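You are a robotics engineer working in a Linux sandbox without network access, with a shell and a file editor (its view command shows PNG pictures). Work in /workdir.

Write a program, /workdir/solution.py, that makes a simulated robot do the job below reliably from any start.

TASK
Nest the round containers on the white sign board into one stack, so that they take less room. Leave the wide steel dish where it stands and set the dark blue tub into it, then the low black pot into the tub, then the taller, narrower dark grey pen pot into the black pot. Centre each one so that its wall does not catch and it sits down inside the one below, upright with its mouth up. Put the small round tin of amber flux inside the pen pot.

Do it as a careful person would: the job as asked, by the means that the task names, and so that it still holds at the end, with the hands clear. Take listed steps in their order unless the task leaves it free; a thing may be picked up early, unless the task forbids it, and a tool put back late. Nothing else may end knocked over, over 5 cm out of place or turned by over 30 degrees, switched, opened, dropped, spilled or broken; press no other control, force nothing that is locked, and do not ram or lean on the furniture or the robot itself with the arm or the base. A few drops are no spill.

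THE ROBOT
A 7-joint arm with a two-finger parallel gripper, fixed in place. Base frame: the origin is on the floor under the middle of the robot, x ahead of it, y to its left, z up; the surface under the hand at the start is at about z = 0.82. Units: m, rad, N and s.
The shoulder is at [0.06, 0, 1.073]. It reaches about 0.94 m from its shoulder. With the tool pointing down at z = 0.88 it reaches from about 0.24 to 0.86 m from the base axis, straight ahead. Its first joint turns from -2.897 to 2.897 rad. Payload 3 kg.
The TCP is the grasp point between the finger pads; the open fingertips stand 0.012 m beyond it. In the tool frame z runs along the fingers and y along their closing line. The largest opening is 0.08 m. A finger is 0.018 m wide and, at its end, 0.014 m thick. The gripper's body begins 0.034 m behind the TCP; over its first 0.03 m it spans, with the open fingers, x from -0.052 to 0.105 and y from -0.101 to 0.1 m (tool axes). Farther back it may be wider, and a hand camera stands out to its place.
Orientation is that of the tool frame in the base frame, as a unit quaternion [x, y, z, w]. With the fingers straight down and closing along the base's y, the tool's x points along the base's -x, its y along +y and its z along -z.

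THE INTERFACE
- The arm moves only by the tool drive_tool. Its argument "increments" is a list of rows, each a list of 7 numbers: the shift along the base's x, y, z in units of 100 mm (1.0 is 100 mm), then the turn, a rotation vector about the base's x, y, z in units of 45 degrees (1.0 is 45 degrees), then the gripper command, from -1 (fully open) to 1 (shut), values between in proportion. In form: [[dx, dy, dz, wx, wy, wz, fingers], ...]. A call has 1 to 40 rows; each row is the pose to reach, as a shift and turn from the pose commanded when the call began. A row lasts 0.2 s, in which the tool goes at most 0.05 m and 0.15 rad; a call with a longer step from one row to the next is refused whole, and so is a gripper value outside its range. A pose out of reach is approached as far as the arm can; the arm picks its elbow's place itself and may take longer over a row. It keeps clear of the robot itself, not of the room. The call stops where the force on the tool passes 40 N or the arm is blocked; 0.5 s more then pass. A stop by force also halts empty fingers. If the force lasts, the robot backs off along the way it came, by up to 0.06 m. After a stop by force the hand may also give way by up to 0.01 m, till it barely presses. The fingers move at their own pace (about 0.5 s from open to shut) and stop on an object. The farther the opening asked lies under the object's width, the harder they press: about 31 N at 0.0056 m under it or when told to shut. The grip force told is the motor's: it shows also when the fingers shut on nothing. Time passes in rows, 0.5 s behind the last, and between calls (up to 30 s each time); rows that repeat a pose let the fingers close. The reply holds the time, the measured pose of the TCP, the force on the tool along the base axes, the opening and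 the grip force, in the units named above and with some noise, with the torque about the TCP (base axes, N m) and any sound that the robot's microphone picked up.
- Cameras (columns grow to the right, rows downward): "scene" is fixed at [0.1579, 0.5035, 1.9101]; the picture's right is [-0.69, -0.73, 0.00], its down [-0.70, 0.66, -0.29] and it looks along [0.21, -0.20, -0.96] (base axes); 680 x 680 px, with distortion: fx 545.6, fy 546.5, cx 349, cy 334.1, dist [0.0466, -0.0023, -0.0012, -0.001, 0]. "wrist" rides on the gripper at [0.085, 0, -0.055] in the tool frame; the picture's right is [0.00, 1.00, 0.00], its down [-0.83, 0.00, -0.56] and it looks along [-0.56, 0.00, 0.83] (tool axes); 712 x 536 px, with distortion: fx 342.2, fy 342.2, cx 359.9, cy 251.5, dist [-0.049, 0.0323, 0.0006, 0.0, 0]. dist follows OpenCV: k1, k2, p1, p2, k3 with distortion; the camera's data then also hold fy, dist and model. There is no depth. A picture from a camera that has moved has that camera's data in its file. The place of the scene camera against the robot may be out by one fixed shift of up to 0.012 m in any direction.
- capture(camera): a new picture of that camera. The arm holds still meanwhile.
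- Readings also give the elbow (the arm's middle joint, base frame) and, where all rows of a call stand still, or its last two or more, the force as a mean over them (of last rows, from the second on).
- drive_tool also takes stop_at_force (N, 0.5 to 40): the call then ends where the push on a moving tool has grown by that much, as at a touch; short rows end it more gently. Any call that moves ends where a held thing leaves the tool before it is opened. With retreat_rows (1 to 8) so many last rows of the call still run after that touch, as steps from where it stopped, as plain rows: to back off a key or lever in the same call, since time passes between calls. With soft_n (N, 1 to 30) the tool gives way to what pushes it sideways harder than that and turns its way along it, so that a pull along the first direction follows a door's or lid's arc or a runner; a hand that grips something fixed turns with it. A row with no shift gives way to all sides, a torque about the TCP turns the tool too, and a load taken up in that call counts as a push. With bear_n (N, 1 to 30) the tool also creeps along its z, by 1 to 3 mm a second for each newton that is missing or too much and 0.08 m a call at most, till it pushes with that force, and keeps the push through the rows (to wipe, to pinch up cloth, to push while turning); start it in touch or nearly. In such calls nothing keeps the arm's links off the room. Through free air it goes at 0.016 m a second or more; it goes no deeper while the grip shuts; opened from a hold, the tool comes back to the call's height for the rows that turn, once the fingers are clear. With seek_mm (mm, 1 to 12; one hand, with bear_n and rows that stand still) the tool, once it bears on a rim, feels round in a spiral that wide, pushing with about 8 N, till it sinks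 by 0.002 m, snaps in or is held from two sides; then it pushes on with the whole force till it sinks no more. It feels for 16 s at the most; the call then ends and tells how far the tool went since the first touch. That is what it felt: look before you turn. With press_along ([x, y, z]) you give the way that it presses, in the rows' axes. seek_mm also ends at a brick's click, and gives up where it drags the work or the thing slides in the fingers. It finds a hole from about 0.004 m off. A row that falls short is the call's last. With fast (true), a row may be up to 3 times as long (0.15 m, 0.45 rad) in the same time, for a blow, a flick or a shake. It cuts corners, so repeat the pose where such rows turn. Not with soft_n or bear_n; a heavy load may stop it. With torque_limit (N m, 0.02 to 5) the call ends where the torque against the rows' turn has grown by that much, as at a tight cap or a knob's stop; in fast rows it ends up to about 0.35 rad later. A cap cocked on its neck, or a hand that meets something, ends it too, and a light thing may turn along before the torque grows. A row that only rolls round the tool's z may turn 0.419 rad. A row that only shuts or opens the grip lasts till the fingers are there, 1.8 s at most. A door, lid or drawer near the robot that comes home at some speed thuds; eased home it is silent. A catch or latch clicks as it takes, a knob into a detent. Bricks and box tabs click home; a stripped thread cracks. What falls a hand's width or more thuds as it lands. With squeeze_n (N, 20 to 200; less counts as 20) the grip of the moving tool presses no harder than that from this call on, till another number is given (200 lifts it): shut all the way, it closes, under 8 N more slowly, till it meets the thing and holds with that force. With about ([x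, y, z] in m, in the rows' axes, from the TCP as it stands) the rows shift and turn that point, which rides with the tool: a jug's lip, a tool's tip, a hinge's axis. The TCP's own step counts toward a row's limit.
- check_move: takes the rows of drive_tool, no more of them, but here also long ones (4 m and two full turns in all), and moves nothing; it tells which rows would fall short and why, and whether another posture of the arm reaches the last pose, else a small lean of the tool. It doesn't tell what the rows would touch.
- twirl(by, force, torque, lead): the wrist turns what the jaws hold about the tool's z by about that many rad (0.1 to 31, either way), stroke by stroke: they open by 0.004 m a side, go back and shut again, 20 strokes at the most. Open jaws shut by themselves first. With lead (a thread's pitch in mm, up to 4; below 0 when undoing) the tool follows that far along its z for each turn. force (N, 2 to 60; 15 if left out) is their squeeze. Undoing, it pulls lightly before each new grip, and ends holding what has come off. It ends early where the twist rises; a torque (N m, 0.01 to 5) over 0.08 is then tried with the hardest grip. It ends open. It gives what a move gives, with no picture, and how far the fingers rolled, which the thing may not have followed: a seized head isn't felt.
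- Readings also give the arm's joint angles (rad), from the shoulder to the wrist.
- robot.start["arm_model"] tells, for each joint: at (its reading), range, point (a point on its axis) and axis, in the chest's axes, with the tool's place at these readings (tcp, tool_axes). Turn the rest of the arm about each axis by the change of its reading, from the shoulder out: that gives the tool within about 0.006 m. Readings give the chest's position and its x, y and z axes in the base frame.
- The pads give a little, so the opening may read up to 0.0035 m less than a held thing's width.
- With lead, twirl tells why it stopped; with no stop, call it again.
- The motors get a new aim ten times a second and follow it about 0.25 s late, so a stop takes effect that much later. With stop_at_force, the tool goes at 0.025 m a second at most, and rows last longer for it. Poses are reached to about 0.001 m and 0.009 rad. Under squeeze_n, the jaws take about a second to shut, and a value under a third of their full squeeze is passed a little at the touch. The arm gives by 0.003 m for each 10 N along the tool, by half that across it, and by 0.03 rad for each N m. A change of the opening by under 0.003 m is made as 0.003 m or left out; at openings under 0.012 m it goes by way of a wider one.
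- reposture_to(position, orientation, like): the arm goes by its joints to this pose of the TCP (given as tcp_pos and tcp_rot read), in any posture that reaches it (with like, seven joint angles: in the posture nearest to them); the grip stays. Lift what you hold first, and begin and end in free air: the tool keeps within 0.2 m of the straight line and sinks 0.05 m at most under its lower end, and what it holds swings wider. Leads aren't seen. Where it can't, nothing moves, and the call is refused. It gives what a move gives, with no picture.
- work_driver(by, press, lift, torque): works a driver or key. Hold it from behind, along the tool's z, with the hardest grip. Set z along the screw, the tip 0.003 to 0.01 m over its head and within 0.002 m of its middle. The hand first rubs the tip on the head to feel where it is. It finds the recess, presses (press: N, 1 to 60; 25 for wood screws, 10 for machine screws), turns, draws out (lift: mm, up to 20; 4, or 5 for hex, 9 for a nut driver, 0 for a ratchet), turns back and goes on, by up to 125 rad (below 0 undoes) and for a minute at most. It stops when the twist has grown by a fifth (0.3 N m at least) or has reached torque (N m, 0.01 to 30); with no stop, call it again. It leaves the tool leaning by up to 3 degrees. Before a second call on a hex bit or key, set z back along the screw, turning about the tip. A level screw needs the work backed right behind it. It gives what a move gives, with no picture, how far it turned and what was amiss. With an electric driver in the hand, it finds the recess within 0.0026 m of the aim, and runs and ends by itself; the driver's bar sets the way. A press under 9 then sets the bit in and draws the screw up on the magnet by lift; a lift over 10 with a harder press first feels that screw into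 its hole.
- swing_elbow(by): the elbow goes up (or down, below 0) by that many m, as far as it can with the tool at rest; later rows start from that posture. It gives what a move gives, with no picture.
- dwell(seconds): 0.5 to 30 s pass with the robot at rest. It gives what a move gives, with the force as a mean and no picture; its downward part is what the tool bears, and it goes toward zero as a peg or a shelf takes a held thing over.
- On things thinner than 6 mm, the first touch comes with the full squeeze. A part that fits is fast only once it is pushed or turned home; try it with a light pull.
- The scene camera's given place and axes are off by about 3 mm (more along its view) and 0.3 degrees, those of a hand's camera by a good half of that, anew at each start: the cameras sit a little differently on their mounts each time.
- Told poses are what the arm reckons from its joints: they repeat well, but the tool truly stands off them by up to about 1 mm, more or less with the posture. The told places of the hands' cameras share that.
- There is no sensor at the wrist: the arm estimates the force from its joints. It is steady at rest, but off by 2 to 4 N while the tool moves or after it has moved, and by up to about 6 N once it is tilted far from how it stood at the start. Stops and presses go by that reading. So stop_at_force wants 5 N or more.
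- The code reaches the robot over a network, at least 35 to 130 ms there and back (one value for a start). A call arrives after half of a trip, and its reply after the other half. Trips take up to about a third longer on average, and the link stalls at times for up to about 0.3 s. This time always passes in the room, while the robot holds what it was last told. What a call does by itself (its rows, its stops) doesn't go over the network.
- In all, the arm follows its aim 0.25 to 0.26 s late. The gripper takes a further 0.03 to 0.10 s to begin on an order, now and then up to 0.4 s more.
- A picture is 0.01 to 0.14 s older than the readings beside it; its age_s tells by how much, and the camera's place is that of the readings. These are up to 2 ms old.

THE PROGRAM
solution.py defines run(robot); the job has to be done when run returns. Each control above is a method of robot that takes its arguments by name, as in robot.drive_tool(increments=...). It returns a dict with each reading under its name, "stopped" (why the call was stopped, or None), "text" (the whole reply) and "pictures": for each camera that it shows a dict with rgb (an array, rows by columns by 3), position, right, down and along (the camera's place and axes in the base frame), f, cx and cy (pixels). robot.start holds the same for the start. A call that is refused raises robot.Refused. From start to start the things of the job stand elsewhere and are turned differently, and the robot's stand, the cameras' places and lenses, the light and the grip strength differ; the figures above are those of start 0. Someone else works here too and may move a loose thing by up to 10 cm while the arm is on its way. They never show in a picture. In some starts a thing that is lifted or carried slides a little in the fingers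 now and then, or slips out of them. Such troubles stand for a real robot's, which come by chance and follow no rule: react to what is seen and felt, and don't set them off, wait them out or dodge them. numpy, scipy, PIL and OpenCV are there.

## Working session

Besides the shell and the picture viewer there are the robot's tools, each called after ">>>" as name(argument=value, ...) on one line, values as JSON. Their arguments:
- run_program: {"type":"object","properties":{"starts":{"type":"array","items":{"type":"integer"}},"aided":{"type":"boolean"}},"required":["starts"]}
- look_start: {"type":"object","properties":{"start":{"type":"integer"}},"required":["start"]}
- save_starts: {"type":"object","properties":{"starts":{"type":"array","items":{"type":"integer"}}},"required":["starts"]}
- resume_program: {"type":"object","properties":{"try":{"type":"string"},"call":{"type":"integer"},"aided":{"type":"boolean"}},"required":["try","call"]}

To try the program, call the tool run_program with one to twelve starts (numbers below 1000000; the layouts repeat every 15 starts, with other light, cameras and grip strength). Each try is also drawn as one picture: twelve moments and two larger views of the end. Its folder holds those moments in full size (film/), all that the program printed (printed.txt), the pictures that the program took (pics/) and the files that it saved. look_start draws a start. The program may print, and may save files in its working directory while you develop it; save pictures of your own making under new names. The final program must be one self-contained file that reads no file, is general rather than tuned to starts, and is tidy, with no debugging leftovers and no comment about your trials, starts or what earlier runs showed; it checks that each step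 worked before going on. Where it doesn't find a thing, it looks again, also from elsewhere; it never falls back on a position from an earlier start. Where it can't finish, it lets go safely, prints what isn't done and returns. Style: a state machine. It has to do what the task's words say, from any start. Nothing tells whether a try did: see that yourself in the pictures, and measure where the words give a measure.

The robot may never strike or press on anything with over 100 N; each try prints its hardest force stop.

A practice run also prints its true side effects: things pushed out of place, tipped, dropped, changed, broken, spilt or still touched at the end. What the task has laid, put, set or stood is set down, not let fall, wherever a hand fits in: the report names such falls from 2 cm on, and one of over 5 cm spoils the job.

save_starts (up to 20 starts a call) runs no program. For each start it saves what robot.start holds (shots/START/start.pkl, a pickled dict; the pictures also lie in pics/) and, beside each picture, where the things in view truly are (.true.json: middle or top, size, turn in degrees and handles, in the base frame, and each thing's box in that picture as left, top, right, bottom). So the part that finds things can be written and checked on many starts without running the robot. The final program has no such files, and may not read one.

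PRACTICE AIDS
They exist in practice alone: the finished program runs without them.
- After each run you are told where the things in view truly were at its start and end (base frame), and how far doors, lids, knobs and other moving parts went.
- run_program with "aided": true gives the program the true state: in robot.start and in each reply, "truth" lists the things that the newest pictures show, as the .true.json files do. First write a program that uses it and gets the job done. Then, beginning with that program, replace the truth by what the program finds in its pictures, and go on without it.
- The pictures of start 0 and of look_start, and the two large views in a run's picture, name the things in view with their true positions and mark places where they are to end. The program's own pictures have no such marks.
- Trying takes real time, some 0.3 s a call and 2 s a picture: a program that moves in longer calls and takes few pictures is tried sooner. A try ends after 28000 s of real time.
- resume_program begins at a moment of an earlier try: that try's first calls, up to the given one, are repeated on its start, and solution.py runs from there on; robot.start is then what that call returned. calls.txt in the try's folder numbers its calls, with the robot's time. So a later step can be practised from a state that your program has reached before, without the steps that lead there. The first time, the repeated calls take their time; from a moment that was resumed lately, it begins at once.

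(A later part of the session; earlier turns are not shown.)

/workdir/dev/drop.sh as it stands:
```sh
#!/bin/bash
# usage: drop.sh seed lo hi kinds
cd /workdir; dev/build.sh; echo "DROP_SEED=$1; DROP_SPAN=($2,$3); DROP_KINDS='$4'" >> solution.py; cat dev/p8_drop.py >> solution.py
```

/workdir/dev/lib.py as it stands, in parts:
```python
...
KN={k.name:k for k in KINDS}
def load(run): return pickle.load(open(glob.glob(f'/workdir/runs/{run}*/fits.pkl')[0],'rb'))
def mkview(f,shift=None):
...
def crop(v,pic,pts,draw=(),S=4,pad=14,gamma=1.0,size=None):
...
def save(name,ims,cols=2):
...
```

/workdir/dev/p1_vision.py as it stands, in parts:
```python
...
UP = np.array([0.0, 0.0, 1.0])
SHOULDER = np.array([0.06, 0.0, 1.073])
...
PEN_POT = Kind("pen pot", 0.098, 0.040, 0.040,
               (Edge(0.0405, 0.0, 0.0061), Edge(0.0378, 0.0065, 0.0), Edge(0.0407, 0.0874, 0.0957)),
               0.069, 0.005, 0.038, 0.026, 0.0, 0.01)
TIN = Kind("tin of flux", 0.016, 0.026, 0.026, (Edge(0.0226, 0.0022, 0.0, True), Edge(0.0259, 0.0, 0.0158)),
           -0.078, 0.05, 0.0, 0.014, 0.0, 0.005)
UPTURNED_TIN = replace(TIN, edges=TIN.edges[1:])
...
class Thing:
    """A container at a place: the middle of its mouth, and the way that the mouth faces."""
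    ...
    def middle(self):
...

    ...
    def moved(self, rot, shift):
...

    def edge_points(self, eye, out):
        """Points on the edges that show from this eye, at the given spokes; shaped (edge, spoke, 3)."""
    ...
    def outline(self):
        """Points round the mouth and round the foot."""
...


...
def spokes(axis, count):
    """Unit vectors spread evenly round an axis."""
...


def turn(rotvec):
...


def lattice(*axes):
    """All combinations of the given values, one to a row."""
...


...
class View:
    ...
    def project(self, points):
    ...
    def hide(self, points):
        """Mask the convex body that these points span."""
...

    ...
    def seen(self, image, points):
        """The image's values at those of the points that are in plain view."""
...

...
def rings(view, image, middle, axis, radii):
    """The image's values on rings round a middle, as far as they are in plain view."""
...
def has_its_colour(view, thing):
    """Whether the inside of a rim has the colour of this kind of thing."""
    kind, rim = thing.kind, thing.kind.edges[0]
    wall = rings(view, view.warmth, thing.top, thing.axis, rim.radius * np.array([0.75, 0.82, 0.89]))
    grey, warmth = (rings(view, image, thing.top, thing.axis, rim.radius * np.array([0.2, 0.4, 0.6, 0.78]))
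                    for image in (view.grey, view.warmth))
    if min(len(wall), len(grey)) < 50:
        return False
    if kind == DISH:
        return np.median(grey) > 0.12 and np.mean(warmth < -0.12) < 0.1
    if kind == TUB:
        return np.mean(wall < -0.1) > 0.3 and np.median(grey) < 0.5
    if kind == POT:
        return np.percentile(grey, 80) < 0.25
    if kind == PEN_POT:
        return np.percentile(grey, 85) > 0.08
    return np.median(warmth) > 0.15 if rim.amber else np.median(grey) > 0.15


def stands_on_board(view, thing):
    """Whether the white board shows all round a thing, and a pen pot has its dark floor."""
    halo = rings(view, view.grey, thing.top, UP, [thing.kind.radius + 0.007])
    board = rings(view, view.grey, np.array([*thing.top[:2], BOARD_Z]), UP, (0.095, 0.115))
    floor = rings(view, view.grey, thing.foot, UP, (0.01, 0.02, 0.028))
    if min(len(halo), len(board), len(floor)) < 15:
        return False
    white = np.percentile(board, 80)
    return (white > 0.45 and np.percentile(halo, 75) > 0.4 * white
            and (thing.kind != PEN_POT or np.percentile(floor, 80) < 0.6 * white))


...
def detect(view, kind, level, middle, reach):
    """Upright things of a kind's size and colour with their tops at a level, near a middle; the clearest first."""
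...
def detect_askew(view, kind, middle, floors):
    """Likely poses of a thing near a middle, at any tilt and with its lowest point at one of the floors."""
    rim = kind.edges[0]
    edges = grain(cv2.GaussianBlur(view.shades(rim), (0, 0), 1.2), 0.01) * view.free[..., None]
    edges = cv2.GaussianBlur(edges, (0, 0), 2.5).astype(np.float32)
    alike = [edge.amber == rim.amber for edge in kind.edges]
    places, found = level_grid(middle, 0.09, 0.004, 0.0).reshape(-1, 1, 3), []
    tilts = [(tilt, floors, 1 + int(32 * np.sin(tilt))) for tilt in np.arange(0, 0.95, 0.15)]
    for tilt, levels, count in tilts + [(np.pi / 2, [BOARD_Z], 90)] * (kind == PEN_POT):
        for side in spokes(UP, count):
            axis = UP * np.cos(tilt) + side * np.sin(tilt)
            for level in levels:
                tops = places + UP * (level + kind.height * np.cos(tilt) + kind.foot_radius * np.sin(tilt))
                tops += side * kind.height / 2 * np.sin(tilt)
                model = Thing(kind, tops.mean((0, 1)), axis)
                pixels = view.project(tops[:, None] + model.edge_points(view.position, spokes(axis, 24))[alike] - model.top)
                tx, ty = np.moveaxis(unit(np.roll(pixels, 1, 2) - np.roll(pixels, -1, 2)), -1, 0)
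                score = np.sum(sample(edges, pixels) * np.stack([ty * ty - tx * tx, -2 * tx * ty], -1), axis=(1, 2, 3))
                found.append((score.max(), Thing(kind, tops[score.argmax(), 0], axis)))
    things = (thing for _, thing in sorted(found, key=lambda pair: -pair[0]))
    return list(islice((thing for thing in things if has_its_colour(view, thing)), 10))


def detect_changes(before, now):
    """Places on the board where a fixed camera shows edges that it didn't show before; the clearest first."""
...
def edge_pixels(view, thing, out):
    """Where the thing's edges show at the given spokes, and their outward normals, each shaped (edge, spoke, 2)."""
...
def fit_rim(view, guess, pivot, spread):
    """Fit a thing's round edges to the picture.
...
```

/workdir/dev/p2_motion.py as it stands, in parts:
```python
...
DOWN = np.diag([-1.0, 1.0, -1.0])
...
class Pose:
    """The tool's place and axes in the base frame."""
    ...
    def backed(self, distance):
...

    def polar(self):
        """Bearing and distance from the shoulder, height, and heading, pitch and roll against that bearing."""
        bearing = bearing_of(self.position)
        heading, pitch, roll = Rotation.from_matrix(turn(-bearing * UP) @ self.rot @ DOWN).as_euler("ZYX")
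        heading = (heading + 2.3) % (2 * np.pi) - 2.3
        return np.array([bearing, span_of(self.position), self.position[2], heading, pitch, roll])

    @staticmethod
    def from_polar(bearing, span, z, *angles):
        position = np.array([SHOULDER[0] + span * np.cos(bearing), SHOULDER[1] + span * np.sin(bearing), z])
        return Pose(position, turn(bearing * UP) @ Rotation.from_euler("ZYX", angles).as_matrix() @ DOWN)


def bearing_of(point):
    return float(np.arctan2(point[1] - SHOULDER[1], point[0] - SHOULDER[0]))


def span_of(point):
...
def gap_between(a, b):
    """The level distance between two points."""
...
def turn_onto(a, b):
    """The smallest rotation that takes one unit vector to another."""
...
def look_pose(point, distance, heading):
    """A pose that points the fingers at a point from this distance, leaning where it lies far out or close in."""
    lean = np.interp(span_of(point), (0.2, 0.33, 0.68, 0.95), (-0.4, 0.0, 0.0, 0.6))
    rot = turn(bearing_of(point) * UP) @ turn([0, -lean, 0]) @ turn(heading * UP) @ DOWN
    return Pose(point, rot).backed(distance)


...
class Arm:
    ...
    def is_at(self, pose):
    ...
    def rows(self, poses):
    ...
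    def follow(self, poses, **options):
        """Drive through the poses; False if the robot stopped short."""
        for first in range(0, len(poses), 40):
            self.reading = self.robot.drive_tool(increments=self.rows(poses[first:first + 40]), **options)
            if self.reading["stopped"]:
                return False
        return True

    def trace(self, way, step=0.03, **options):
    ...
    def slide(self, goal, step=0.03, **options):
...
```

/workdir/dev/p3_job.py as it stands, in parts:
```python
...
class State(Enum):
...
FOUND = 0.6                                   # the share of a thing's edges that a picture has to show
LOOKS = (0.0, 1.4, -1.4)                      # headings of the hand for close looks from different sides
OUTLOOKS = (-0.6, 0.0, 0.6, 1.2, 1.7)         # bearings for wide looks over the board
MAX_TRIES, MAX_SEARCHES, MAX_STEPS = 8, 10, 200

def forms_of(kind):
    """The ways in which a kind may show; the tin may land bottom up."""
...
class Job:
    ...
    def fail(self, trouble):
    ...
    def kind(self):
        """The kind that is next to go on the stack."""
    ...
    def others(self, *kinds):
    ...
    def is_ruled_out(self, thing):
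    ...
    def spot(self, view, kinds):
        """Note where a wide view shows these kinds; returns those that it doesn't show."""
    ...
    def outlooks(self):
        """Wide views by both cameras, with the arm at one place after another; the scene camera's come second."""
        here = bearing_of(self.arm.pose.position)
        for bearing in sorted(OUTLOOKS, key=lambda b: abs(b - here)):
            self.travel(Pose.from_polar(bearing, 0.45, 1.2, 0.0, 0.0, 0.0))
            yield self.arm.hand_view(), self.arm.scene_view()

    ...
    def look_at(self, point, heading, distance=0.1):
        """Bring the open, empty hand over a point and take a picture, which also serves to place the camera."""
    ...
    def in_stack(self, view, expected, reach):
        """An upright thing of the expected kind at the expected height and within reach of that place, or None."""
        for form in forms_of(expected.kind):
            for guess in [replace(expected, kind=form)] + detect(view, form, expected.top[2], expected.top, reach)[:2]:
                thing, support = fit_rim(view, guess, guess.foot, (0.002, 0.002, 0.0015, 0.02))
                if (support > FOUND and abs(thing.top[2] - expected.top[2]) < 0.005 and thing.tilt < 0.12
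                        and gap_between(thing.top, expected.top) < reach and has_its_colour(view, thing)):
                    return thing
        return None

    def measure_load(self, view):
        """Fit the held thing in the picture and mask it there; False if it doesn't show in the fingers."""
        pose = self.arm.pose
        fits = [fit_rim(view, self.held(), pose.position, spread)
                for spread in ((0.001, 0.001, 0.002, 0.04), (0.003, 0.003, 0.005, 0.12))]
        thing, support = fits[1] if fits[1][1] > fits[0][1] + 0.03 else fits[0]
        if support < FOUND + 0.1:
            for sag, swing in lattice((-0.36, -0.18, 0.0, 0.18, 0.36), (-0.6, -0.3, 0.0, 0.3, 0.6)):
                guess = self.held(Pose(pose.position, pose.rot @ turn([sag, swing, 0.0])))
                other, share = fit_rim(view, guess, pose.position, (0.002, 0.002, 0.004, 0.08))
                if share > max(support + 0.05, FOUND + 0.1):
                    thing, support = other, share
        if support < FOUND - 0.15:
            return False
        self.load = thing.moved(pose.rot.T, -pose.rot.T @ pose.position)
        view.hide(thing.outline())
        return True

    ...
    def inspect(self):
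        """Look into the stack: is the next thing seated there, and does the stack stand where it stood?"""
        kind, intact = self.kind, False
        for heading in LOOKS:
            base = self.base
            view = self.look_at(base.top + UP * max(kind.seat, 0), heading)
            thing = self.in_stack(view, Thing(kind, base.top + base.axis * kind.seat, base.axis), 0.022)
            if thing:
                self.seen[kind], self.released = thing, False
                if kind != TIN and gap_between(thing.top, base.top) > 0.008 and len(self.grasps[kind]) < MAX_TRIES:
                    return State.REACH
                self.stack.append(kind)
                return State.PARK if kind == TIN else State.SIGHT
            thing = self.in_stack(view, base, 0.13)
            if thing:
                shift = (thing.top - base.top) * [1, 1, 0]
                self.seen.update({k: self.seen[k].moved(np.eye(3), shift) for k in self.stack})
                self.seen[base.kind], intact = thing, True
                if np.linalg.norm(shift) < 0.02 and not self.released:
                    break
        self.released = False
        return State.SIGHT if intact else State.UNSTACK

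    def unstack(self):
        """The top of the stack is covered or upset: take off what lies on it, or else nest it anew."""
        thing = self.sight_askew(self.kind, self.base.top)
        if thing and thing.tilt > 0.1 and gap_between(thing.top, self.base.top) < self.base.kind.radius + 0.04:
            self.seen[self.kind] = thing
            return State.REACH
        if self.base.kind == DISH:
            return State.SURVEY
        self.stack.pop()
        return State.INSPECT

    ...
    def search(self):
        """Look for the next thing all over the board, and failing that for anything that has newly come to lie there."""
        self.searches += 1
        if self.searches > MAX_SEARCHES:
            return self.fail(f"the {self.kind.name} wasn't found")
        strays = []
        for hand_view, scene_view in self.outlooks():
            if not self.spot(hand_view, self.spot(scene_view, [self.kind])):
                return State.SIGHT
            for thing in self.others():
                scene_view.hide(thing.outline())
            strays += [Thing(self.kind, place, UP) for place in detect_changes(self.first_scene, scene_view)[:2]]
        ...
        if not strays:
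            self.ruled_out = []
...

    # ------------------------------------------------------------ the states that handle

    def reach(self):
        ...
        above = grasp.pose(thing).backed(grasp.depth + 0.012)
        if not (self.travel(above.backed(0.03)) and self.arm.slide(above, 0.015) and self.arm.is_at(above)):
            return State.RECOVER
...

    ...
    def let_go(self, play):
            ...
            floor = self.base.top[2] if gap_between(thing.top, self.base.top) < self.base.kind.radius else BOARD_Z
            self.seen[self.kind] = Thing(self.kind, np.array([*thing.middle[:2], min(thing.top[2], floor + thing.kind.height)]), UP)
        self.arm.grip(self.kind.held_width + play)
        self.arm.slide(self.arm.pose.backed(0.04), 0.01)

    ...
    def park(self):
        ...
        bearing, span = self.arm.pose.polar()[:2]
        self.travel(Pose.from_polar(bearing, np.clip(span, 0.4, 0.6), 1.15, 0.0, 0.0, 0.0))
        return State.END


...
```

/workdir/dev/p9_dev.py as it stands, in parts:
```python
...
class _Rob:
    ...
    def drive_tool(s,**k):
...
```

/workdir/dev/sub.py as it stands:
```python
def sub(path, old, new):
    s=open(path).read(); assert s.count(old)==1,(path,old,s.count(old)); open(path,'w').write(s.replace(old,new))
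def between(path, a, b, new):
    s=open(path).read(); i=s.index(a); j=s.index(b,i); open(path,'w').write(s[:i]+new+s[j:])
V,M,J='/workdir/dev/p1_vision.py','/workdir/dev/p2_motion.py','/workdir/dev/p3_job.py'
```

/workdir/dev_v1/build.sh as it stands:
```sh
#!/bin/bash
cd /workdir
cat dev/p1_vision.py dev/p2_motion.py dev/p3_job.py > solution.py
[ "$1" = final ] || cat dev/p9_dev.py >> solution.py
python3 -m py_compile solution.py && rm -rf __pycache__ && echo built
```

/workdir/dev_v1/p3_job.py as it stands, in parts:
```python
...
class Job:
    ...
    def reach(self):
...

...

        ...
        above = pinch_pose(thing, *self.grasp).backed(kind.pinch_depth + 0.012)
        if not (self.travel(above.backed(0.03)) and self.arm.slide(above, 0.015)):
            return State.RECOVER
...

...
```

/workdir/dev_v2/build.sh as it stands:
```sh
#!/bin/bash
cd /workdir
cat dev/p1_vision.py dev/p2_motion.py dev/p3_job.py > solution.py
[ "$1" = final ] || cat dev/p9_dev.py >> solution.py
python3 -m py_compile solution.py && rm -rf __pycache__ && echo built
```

```bash
cd /workdir; cat dev/lib.py; cat dev/t_colour.py; for s in 39 40 41 42 44; do grep "FIT.*inspect tin" runs/026_start$s/log.txt | cut -c1-130; done; awk '/STATE sight tin/{f=1} f' runs/026_start41/log.txt | cut -c1-220 | head -60
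```

```text
import sys,json,pickle,time,glob
exec(open('/workdir/dev/p1_vision.py').read())
exec(open('/workdir/dev/p2_motion.py').read())
KN={k.name:k for k in KINDS}
def load(run): return pickle.load(open(glob.glob(f'/workdir/runs/{run}*/fits.pkl')[0],'rb'))
def mkview(f,shift=None):
    v=View(f['pic'],f['shift'] if shift is None else shift)
    v.free=np.unpackbits(f['free'])[:v.grey.size].reshape(v.grey.shape).astype(np.float32)
    return v
def crop(v,pic,pts,draw=(),S=4,pad=14,gamma=1.0,size=None):
    px=v.project(pts); x0,y0=np.maximum(px.min(0)-pad,0).astype(int); x1,y1=np.minimum(px.max(0)+pad,[711,535]).astype(int)
    im=np.asarray(pic['rgb'])[y0:y1,x0:x1]
    if size: S=size/max(im.shape[:2])
    im=(255*(im/255.)**gamma).astype(np.uint8)
    im=cv2.resize(im,None,fx=S,fy=S,interpolation=cv2.INTER_CUBIC)
    for p,c in draw:
        if p.shape[-1]==3: p=v.project(p)
        for q in p.reshape(-1,2):
            cv2.circle(im,(int(round((q[0]-x0+.5)*S-.5)),int(round((q[1]-y0+.5)*S-.5))),1,c,-1)
    if size:
        o=np.zeros((size+2,size+2,3),np.uint8); o[:im.shape[0],:im.shape[1]]=im; im=o
    return im
def save(name,ims,cols=2):
    while len(ims)%cols: ims.append(np.zeros_like(ims[0]))
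    cv2.imwrite(f'/workdir/pics/{name}.png',np.vstack([np.hstack(ims[i:i+cols]) for i in range(0,len(ims),cols)])[...,::-1])
def truth_thing(f):
    k=KN[f['kind']]; t=f['truth']
    return Thing(k,np.array(t['centre'])+UP*k.height/2,UP)
def panel(f,size=500,gamma=0.6,whole=False,tr=True):
    v=mkview(f); k=KN[f['kind']]; r=Thing(k,f['res'][0],f['res'][1]); d=[(edge_pixels(v,r,spokes(r.axis,72))[0],(0,255,0))]
    if f['truth'] and tr: d.append((truth_thing(f).top+spokes(UP,72)*k.radius,(255,0,0)))
    return crop(v,f['pic'],r.outline() if whole else r.top+spokes(r.axis,48)*k.radius*1.1,d,size=size,gamma=gamma)
def pic(path):
    d=json.load(open(path.replace('.png','.json'))); d['rgb']=cv2.imread(path)[...,::-1].copy(); return d
exec(open('/workdir/dev/lib.py').read())
import collections
S=collections.defaultdict(list); bad=[]
for d in sorted(sum([glob.glob(f'/workdir/runs/{r}*/fits.pkl') for r in sys.argv[1:]],[])):
    for f in pickle.load(open(d,'rb')):
        if f['state'] not in('sight','inspect','survey') or not f['truth']: continue
        k=KN[f['kind']]; th=Thing(k,f['res'][0],f['res'][1])
        if np.linalg.norm(th.middle-f['truth']['centre'])>0.005: continue
        v=mkview(f); rim=k.edges[0]
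        wall=rings(v,v.warmth,th.top,th.axis,rim.radius*np.array([.75,.82,.89]))
        g,w=(rings(v,im,th.top,th.axis,rim.radius*np.array([.2,.4,.6,.78])) for im in (v.grey,v.warmth))
        if len(g)<10: continue
        S[k.name,f['state']].append([f['res'][2],len(wall),np.median(g),np.percentile(g,80),np.mean(wall<-.1),np.mean(w<-.12),np.median(w)])
        if not has_its_colour(v,th): bad.append((d.split('/')[3],k.name,f['state']))
np.set_printoptions(precision=2,suppress=True,linewidth=200)
print('sup nwall medgrey p80 bluewall bluein medwarm')
for k,a in sorted(S.items()): a=np.array(a); print(k,len(a),'min',a.min(0),'max',a.max(0))
print(bad)
  FIT#44 inspect tin of flux sup=0.90 top=[0.2603 0.2277 0.8807] tilt=1.3 d=[ 3.4  0.4 -2.5] err=[ 1.5 -0.3 -2.3] ttilt=0
  FIT#86 inspect tin of flux sup=0.31 top=[ 0.4101 -0.0416  0.8859] tilt=0.7 d=[ 3.  -3.2  2.8] err=[-388.8 -263.6   49.9] ttilt=0
  FIT#87 inspect tin of flux sup=0.62 top=[ 0.415  -0.0395  0.8869] tilt=1.2 d=[ 7.8 -1.1  3.9] err=[-383.9 -261.5   51. ] ttilt=0
  FIT#174 inspect tin of flux sup=0.75 top=[ 0.4029 -0.0381  0.8803] tilt=2.3 d=[-2.9 -0.2 -2.6] err=[ 1.2 -1.1 -2.7] ttilt=1
  FIT#63 inspect tin of flux sup=0.39 top=[0.2806 0.2144 0.8871] tilt=0.5 d=[3.7 6.5 2.8] err=[ -49.5 -592.7   51.1] ttilt=0
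  FIT#64 inspect tin of flux sup=0.56 top=[0.2708 0.2176 0.8865] tilt=0.6 d=[-6.   9.7  2.3] err=[ -59.2 -589.5   50.5] ttilt=0
  FIT#68 inspect tin of flux sup=0.40 top=[0.2713 0.2156 0.8847] tilt=1.1 d=[-5.7  7.5  0. ] err=[  10.5 -591.5   48.7] ttilt=0
  FIT#69 inspect tin of flux sup=0.58 top=[0.2817 0.2118 0.8859] tilt=0.6 d=[4.6 3.6 1.3] err=[  20.6 -595.3   49.9] ttilt=0
  FIT#156 inspect tin of flux sup=0.94 top=[0.2806 0.2076 0.8803] tilt=1.6 d=[ 3.3 -0.  -3.1] err=[ 1.7  0.8 -2.7] ttilt=0
  FIT#44 inspect tin of flux sup=0.67 top=[ 0.3782 -0.0712  0.8827] tilt=1.4 d=[ 1.4 -1.  -1.1] err=[ 1.  -1.2 -1.3] ttilt=0
  FIT#94 inspect tin of flux sup=0.77 top=[0.3758 0.3625 0.8809] tilt=0.8 d=[ 3.   3.4 -2. ] err=[ 0.8 -0.6 -2.1] ttilt=0
STATE sight tin of flux t=122
   mv n=20  p=[0.3112, 0.7628, 0.9511] w=0.0798 F=[-0.3, 2.1, 0.5] q=[1.2, 0.76, 0.07, 1.37, -0.08, 0.64, 0.04] 
  FIT#34 sight tin of flux sup=0.88 top=[0.331  0.8061 0.8369] tilt=0.5 d=[-1.  -0.9  0.9] err=[0.  0.1 0.9] ttilt=0
STATE reach tin of flux t=128
   mv n=28  p=[0.3132, 0.7696, 0.9374] w=0.0697 F=[-0.2, 1.5, 1.2] q=[1.16, 1.24, 0.28, 0.45, -0.2, 1.44, -1.12] 
   TEXT ['out of reach, approached as far as the arm can: row 12 (row 12: the arm is stretched; short by 0.004 m and 0.122 rad)']
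   mv n=17  p=[0.3193, 0.7856, 0.8884] w=0.0697 F=[0.3, 1.6, 1.8] q=[1.03, 0.97, 0.34, 1.21, -0.57, 0.65, -2.62] 
   mv n=2  p=[0.3253, 0.7959, 0.8607] w=0.0697 F=[-1.7, 0.8, 0.8] q=[1.05, 1.07, 0.33, 1.1, -0.57, 0.66, -2.63] 
  FIT#35 reach tin of flux sup=0.78 top=[0.3317 0.8061 0.8369] tilt=0.5 d=[0.7 0.1 0.1] err=[0.8 0.1 0.9] ttilt=0
  grasp [4.19 0.   0.01 0.4  0.  ] shift [-1.3  2.  -1.1]
STATE grip tin of flux t=139
   mv n=1  p=[0.3267, 0.7986, 0.8542] w=0.0697 F=[0.0, 2.1, -0.2] q=[1.05, 1.1, 0.33, 1.07, -0.57, 0.66, -2.64] 
   mv n=5 7 p=[0.3308, 0.8052, 0.838] w=0.0697 F=[-0.2, 2.7, 1.5] q=[1.07, 1.17, 0.33, 0.98, -0.57, 0.67, -2.66] 
   mv n=3  p=[0.331, 0.805, 0.8379] w=0.0504 F=[0.0, 2.8, 1.4] q=[1.07, 1.17, 0.33, 0.98, -0.57, 0.67, -2.66] 
STATE lift tin of flux t=143
   mv n=4  p=[0.331, 0.8051, 0.863] w=0.0504 F=[-0.6, 2.0, -1.4] q=[1.06, 1.12, 0.34, 1.0, -0.56, 0.7, -2.66] 
  TRUE tin of flux [0.331, 0.806, 0.853] tilt 0 z [0.845, 0.861]
  FIT#36 lift tin of flux sup=0.54 top=[0.3313 0.8055 0.8579] tilt=2.3 d=[-0.5 -1.  -4.5] err=[ 0.2 -0.2 -3.1] ttilt=0
  FIT#37 lift tin of flux sup=0.55 top=[0.3313 0.8054 0.8577] tilt=2.2 d=[-0.5 -1.  -4.7] err=[ 0.1 -0.3 -3.2] ttilt=0
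  FIT#38 lift tin of flux sup=0.36 top=[0.3294 0.8028 0.8491] tilt=36.6 d=[ -2.5  -2.8 -12.7] err=[ -2.7  -7.8 -10.4] ttilt=0
  FIT#39 lift tin of flux sup=0.38 top=[0.3286 0.8026 0.8498] tilt=29.7 d=[ -3.4  -3.4 -12.3] err=[ -2.5  -7.4 -10.1] ttilt=0
  FIT#40 lift tin of flux sup=0.52 top=[0.3316 0.8064 0.8545] tilt=9.7 d=[-0.6  0.2 -8. ] err=[ 0.2 -0.9 -6.4] ttilt=0
  FIT#41 lift tin of flux sup=0.58 top=[0.3313 0.8052 0.8574] tilt=1.3 d=[-0.8 -1.1 -5.6] err=[ 0.4 -0.6 -3.6] ttilt=0
  FIT#42 lift tin of flux sup=0.37 top=[0.331  0.8056 0.8588] tilt=37.2 d=[-1.  -0.7 -4.7] err=[ 4.6  1.1 -0.6] ttilt=0
  FIT#43 lift tin of flux sup=0.37 top=[0.3295 0.8031 0.8492] tilt=38.1 d=[ -2.2  -2.7 -12.5] err=[ -2.7  -7.7 -10.1] ttilt=0
  FIT#44 lift tin of flux sup=0.34 top=[0.3284 0.8029 0.8517] tilt=19.8 d=[ -3.4  -3.2 -10.3] err=[-3.6 -5.6 -8.8] ttilt=0
  FIT#45 lift tin of flux sup=0.53 top=[0.3313 0.8054 0.8578] tilt=2.2 d=[-0.7 -0.9 -4.7] err=[ 0.2 -0.3 -3.2] ttilt=0
  FIT#46 lift tin of flux sup=0.54 top=[0.3313 0.8054 0.8578] tilt=2.1 d=[-0.7 -1.  -5.2] err=[ 0.2 -0.3 -3.2] ttilt=0
  FIT#47 lift tin of flux sup=0.47 top=[0.3268 0.7983 0.8579] tilt=20.0 d=[-5.1 -8.2 -5.5] err=[-2.2 -5.9 -2.6] ttilt=0
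  FIT#48 lift tin of flux sup=0.38 top=[0.3301 0.8044 0.8504] tilt=42.3 d=[ -1.4  -1.5 -11.3] err=[-4.  -6.  -8.5] ttilt=0
  FIT#49 lift tin of flux sup=0.32 top=[0.3294 0.8032 0.8537] tilt=16.2 d=[-2.3 -3.1 -8.4] err=[-2.6 -4.8 -7. ] ttilt=0
  FIT#50 lift tin of flux sup=0.69 top=[0.3319 0.806  0.8609] tilt=1.1 d=[ 0.1 -0.5 -1.5] err=[ 0.8 -0.  -0.1] ttilt=0
  FIT#51 lift tin of flux sup=0.53 top=[0.3312 0.8054 0.8577] tilt=2.2 d=[-0.6 -1.2 -5.3] err=[ 0.1 -0.4 -3.3] ttilt=0
  FIT#52 lift tin of flux sup=0.44 top=[0.3264 0.8006 0.8596] tilt=29.4 d=[-5.4 -5.9 -3.8] err=[-2.9 -1.8 -0.4] ttilt=0
  FIT#53 lift tin of flux sup=0.39 top=[0.3301 0.8045 0.8505] tilt=42.6 d=[ -1.2  -1.5 -11.2] err=[-4.1 -5.9 -8.4] ttilt=0
  FIT#54 lift tin of flux sup=0.40 top=[0.3306 0.8012 0.8501] tilt=26.4 d=[ -0.8  -5.1 -12. ] err=[ -3.1  -7.  -10.1] ttilt=0
  FIT#55 lift tin of flux sup=0.54 top=[0.3313 0.8054 0.8578] tilt=2.3 d=[-0.3 -1.1 -4.7] err=[ 0.1 -0.3 -3.2] ttilt=0
  FIT#56 lift tin of flux sup=0.53 top=[0.3313 0.8054 0.8578] tilt=2.2 d=[-0.4 -1.2 -5.2] err=[ 0.1 -0.3 -3.2] ttilt=0
  FIT#57 lift tin of flux sup=0.43 top=[0.3322 0.8004 0.8657] tilt=30.7 d=[ 0.5 -6.2  2.3] err=[ 3.2 -2.1  5.8] ttilt=0
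  FIT#58 lift tin of flux sup=0.47 top=[0.3286 0.8044 0.8491] tilt=42.7 d=[ -2.5  -1.8 -12.7] err=[-5.6 -6.  -9.8] ttilt=0
  FIT#59 lift tin of flux sup=0.41 top=[0.3271 0.8023 0.8491] tilt=20.3 d=[ -4.2  -4.2 -12.9] err=[ -6.1  -5.3 -11.4] ttilt=0
  FIT#60 lift tin of flux sup=0.54 top=[0.3312 0.8054 0.8576] tilt=2.2 d=[-0.2 -1.3 -4.9] err=[ 0.1 -0.4 -3.4] ttilt=0
  FIT#61 lift tin of flux sup=0.45 top=[0.332  0.8036 0.857 ] tilt=14.5 d=[ 0.4 -3.1 -5.9] err=[ 0.2 -0.6 -3.7] ttilt=0
  FIT#62 lift tin of flux sup=0.39 top=[0.3314 0.8026 0.8533] tilt=33.5 d=[ -0.2  -4.  -10.2] err=[-1.3  0.7 -6.4] ttilt=0
STATE carry tin of flux t=144
   mv n=2  p=[0.3309, 0.8052, 0.8869] w=0.0000 F=[0.6, 2.1, -0.1] q=[1.05, 1.08, 0.35, 1.02, -0.56, 0.72, -2.67] STOP stopped in row 2: the held thing left the tool; the commanded pose is now the measured one
STATE recover tin of flux t=152
   mv n=3  p=[0.3308, 0.805, 0.8872] w=0.0703 F=[-0.1, 2.1, -0.2] q=[1.05, 1.07, 0.35, 1.03, -0.56, 0.72, -2.67] 
   mv n=5  p=[0.3231, 0.7913, 0.9231] w=0.0703 F=[-0.1, 2.1, -1.2] q=[1.02, 0.95, 0.37, 1.16, -0.56, 0.72, -2.64] 
STATE inspect tin of flux t=156
   mv n=32  p=[0.2834, 0.2144, 1.0618] w=0.0800 F=[-1.0, 2.9, 1.0] q=[0.76, -0.7, 0.01, 2.72, 0.01, 1.22, -0.0] 
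  TRUE tin of flux [0.33, 0.807, 0.828] tilt 0 z [0.82, 0.836]
  FIT#63 inspect tin of flux sup=0.39 top=[0.2806 0.2144 0.8871] tilt=0.5 d=[3.7 6.5 2.8] err=[ -49.5 -592.7   51.1] ttilt=0
  FIT#64 inspect tin of flux sup=0.56 top=[0.2708 0.2176 0.8865] tilt=0.6 d=[-6.   9.7  2.3] err=[ -59.2 -589.5   50.5] ttilt=0
  FIT#65 inspect pen pot sup=0.81 top=[0.2773 0.2081 0.9627] tilt=0.2 d=[0.1 0.2 0.4] err=[0.1 0.1 1.7] ttilt=0
STATE sight tin of flux t=163
   mv n=20  p=[0.3171, 0.7629, 0.9522] w=0.0800 F=[-0.5, 2.3, 1.3] q=[1.11, 0.77, 0.18, 1.36, -0.19, 0.65, 0.1] 
  FIT#66 sight tin of flux sup=0.81 top=[0.3303 0.8065 0.8366] tilt=0.4 d=[-0.8 -0.3  0.6] err=[ 0.3 -0.5  0.6] ttilt=0
STATE reach tin of flux t=170
   mv n=28  p=[0.3172, 0.7702, 0.9387] w=0.0699 F=[0.1, 1.6, -1.2] q=[1.11, 1.2, 0.38, 0.54, -0.28, 1.39, -1.06] 
```

```bash
cd /workdir; cat > dev/t_tinpot.py <<'E'
exec(open('/workdir/dev/lib.py').read())
ims=[]
for run,idx in (('026_start43',37),('026_start40',87),('026_start41',64),('026_start41',156),('026_start42',44),('026_start44',94)):
    f=load(run)[idx]; v=mkview(f); r=Thing(UPTURNED_TIN,f['res'][0],f['res'][1])
    pp=Thing(PEN_POT,np.array([*r.top[:2],0.961]),UP)
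    ims.append(crop(v,f['pic'],pp.outline(),[(edge_pixels(v,r,spokes(UP,36))[0],(0,255,0))],size=400,gamma=0.7))
    g=rings(v,v.grey,r.top,UP,0.026*np.array([.2,.4,.6,.78])); w=rings(v,v.warmth,r.top,UP,0.026*np.array([.2,.4,.6,.78]))
    print(run,idx,np.percentile(g,[10,50,90]).round(2),np.percentile(w,[10,50,90]).round(2))
save('tinpot',ims,3)
E
python3 dev/t_tinpot.py
```

```text
026_start43 37 [0.14 0.16 0.18] [0.01 0.03 0.04]
026_start40 87 [0.1  0.12 0.15] [-0.01  0.01  0.02]
026_start41 64 [0.12 0.14 0.17] [0.02 0.03 0.05]
026_start41 156 [0.22 0.33 0.35] [0.57 0.61 0.63]
026_start42 44 [0.16 0.32 0.34] [0.35 0.56 0.59]
026_start44 94 [0.16 0.3  0.33] [0.53 0.63 0.65]
```

View /workdir/pics/tinpot.png

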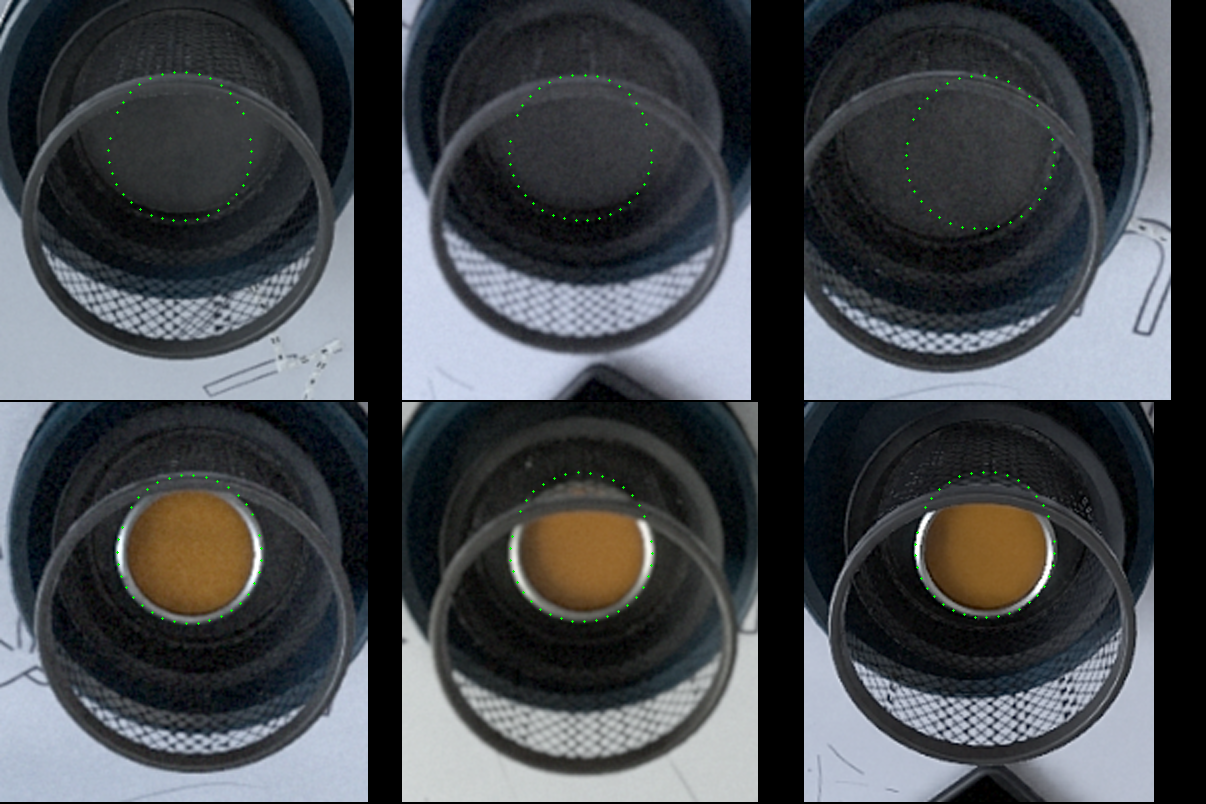

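```bash
cd /workdir; cat > dev/t_floor.py <<'E'
exec(open('/workdir/dev/lib.py').read())
import collections
S=collections.defaultdict(list)
for d in sorted(sum([glob.glob(f'/workdir/runs/{r}*/fits.pkl') for r in sys.argv[1:]],[])):
    F=pickle.load(open(d,'rb')); pp=None; done=set()
    for f in F:
        if f['state']!='inspect' or not f['truth']: continue
        k=KN[f['kind']]
        if k==PEN_POT and np.linalg.norm(Thing(k,*f['res'][:2]).middle-f['truth']['centre'])<0.005 and f['res'][0][2]>0.95:
            new=pp is None; pp=Thing(k,*f['res'][:2]); lab='empty'
            if not new: continue
        elif k==TIN and pp is not None:
            lab='tin' if f['truth']['centre'][2]>0.86 else 'empty'
        else: continue
        if id(f['pic']['rgb']) in done: continue
        done.add(id(f['pic']['rgb']))
        v=mkview(f)
        g,w=(rings(v,im,pp.foot+pp.axis*0.012,pp.axis,np.linspace(0.004,0.028,7)) for im in (v.grey,v.warmth))
        S[lab].append([len(g),np.percentile(g,85),np.percentile(w,85),np.mean(g>0.35),np.mean(w>0.25),np.mean((g>0.35)|(w>0.25))])
np.set_printoptions(precision=2,suppress=True,linewidth=200)
for k,a in S.items(): a=np.array(a); print(k,len(a),'min',a.min(0),'max',a.max(0))
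E
python3 dev/t_floor.py 022 023 024 026
```

```text
empty 41 min [336.     0.13  -0.01   0.     0.     0.  ] max [336.     0.23   0.05   0.     0.     0.  ]
tin 29 min [336.     0.3    0.49   0.03   0.6    0.63] max [336.     0.38   0.65   0.44   0.74   0.84]
```

```bash
cd /workdir; cat > /tmp/e.py <<'E'
exec(open('/workdir/dev/sub.py').read())
sub(V,'''def stands_on_board(view, thing):''','''def holds_tin(view, pen_pot):
    """Whether amber or bright metal covers a good part of the pen pot's dark floor."""
    grey, warmth = (rings(view, image, pen_pot.foot + pen_pot.axis * 0.012, pen_pot.axis, np.linspace(0.004, 0.028, 7))
                    for image in (view.grey, view.warmth))
    return len(grey) > 200 and np.mean((warmth > 0.25) | (grey > 0.35)) > 0.15


def stands_on_board(view, thing):''')
sub(V,'''    return np.median(warmth) > 0.15 if rim.amber else np.median(grey) > 0.15''','''    return np.median(warmth) > 0.15 if rim.amber else np.median(grey) > 0.25''')
sub(V,'''                pixels = view.project(tops[:, None] + model.edge_points(view.position, spokes(axis, 24))[alike] - model.top)
''','''                points = model.edge_points(view.position, spokes(axis, 24))[alike] - model.top
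                pixels = view.project(tops[:, None] + points)
''')
between(M,'    def polar(self):','def bearing_of(point):','''    def polar(self):
        """Bearing and distance from the shoulder, height, and the tool's heading and lean against that bearing."""
        bearing = bearing_of(self.position)
        rot = turn(-bearing * UP) @ self.rot @ DOWN
        lean = turn_onto(UP, rot[:, 2])
        ahead = lean.T @ rot[:, 0]
        heading = (np.arctan2(ahead[1], ahead[0]) + 2.3) % (2 * np.pi) - 2.3
        return np.array([bearing, span_of(self.position), self.position[2], heading,
                         *Rotation.from_matrix(lean).as_rotvec()[:2]])

    @staticmethod
    def from_polar(bearing, span, z, heading=0.0, sideways=0.0, inward=0.0):
        position = np.array([SHOULDER[0] + span * np.cos(bearing), SHOULDER[1] + span * np.sin(bearing), z])
        return Pose(position, turn(bearing * UP) @ turn([sideways, inward, 0.0]) @ turn(heading * UP) @ DOWN)


''')
sub(M,'''    lean = np.interp(span_of(point), (0.2, 0.33, 0.68, 0.95), (-0.4, 0.0, 0.0, 0.6))
    rot = turn(bearing_of(point) * UP) @ turn([0, -lean, 0]) @ turn(heading * UP) @ DOWN
    return Pose(point, rot).backed(distance)''','''    inward = np.interp(span_of(point), (0.2, 0.33, 0.68, 0.95), (0.4, 0.0, 0.0, -0.6))
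    return Pose.from_polar(bearing_of(point), span_of(point), point[2], heading, inward=inward).backed(distance)''')
sub(M,'''        for first in range(0, len(poses), 40):
            self.reading = self.robot.drive_tool(increments=self.rows(poses[first:first + 40]), **options)
            if self.reading["stopped"]:
                return False
        return True''','''        for first in range(0, len(poses), 40):
            part = poses[first:first + 40]
            self.reading = self.robot.drive_tool(increments=self.rows(part), **options)
            if self.reading["stopped"] or not self.is_at(part[-1]):
                return False
        return True''')
sub(J,'Pose.from_polar(bearing, 0.45, 1.2, 0.0, 0.0, 0.0)','Pose.from_polar(bearing, 0.45, 1.2)')
sub(J,'np.clip(span, 0.4, 0.6), 1.15, 0.0, 0.0, 0.0)','np.clip(span, 0.4, 0.6), 1.15)')
sub(J,'self.arm.slide(above, 0.015) and self.arm.is_at(above))','self.arm.slide(above, 0.015))')
between(J,'        for form in forms_of(expected.kind):','    def measure_load','''        for guess in [expected] + detect(view, expected.kind, expected.top[2], expected.top, reach)[:2]:
            thing, support = fit_rim(view, guess, guess.foot, (0.002, 0.002, 0.0015, 0.02))
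            if (support > FOUND and abs(thing.top[2] - expected.top[2]) < 0.005 and thing.tilt < 0.12
                    and gap_between(thing.top, expected.top) < reach and has_its_colour(view, thing)):
                return thing
        return None

''')
between(J,'        kind, intact = self.kind, False','    def unstack','''        kind, intact = self.kind, False
        released, self.released = self.released, False
        for heading in LOOKS:
            base = self.base
            view = self.look_at(base.top + UP * max(kind.seat, 0), heading)
            thing = kind != TIN and self.in_stack(view, Thing(kind, base.top + base.axis * kind.seat, base.axis), 0.022)
            if thing:
                self.seen[kind] = thing
                if gap_between(thing.top, base.top) > 0.008 and len(self.grasps[kind]) < MAX_TRIES:
                    return State.REACH
                self.stack.append(kind)
                return State.SIGHT
            thing = self.in_stack(view, base, 0.13)
            if thing and kind == TIN and holds_tin(view, thing):
                self.stack.append(TIN)
                return State.PARK
            if thing:
                shift = (thing.top - base.top) * [1, 1, 0]
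                self.seen.update({k: self.seen[k].moved(np.eye(3), shift) for k in self.stack})
                self.seen[base.kind], intact = thing, True
                if np.linalg.norm(shift) < 0.02 and not released:
                    break
        return State.SIGHT if intact else State.UNSTACK

''')
sub(J,'''            for sag, swing in lattice((-0.36, -0.18, 0.0, 0.18, 0.36), (-0.6, -0.3, 0.0, 0.3, 0.6)):
''','''            sags = (0.0,) if self.kind == TIN else (0.0, -0.18, 0.18, -0.36, 0.36)
            for sag, swing in lattice(sags, (0.0, -0.3, 0.3, -0.6, 0.6)):
''')
sub(J,'''            self.seen[self.kind] = Thing(self.kind, np.array([*thing.middle[:2], min(thing.top[2], floor + thing.kind.height)]), UP)
''','''            level = min(thing.top[2], floor + thing.kind.height)
            self.seen[self.kind] = Thing(self.kind, np.array([*thing.middle[:2], level]), UP)
''')
between(J,'''        """Look for the next thing all over the board, and failing''','    # ------------------------------------------------------------ the states that handle','''        """Look for the next thing all over the board, or else for anything that has newly come to lie there."""
        self.searches += 1
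        if self.searches > MAX_SEARCHES:
            return self.fail(f"the {self.kind.name} wasn't found")
        strays = []
        for hand_view, scene_view in self.outlooks():
            if not self.spot(hand_view, self.spot(scene_view, [self.kind])):
                return State.SIGHT
            for thing in self.others():
                scene_view.hide(thing.outline())
            strays += [Thing(self.kind, place, UP) for place in detect_changes(self.first_scene, scene_view)[:2]]
        strays = [thing for thing in strays if not self.is_ruled_out(thing)]
        if not strays:
            self.ruled_out = []
            return State.SEARCH
        self.seen[self.kind] = max(strays, key=lambda a: sum(gap_between(a.top, b.top) < 0.03 for b in strays))
        return State.SIGHT_FALLEN

''')
sub(J,'MAX_TRIES, MAX_SEARCHES, MAX_STEPS = 8, 10, 200','MAX_TRIES, MAX_SEARCHES, MAX_STEPS = 8, 8, 200')
E
python3 /tmp/e.py; dev/build.sh; python3 - <<'E'
exec(open('/workdir/dev/lib.py').read())
rng=np.random.default_rng(0)
for _ in range(5):
    v=np.array([rng.uniform(-1,1.7),.5,1,rng.uniform(-1.5,3.1),*rng.normal(size=2)*.5]); print(np.abs(Pose.from_polar(*v).polar()-v).max())
print(look_pose(np.array([.9,0,.85]),.1,0).rot[:,2])
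E
dev/drop.sh 1 0.2 1.0 "tin of flux"
```

```text
built
2.220446049250313e-16
3.3306690738754696e-16
1.6653345369377348e-15
1.1102230246251565e-16
6.661338147750939e-16
[ 0.34811123  0.         -0.93745324]
built
```

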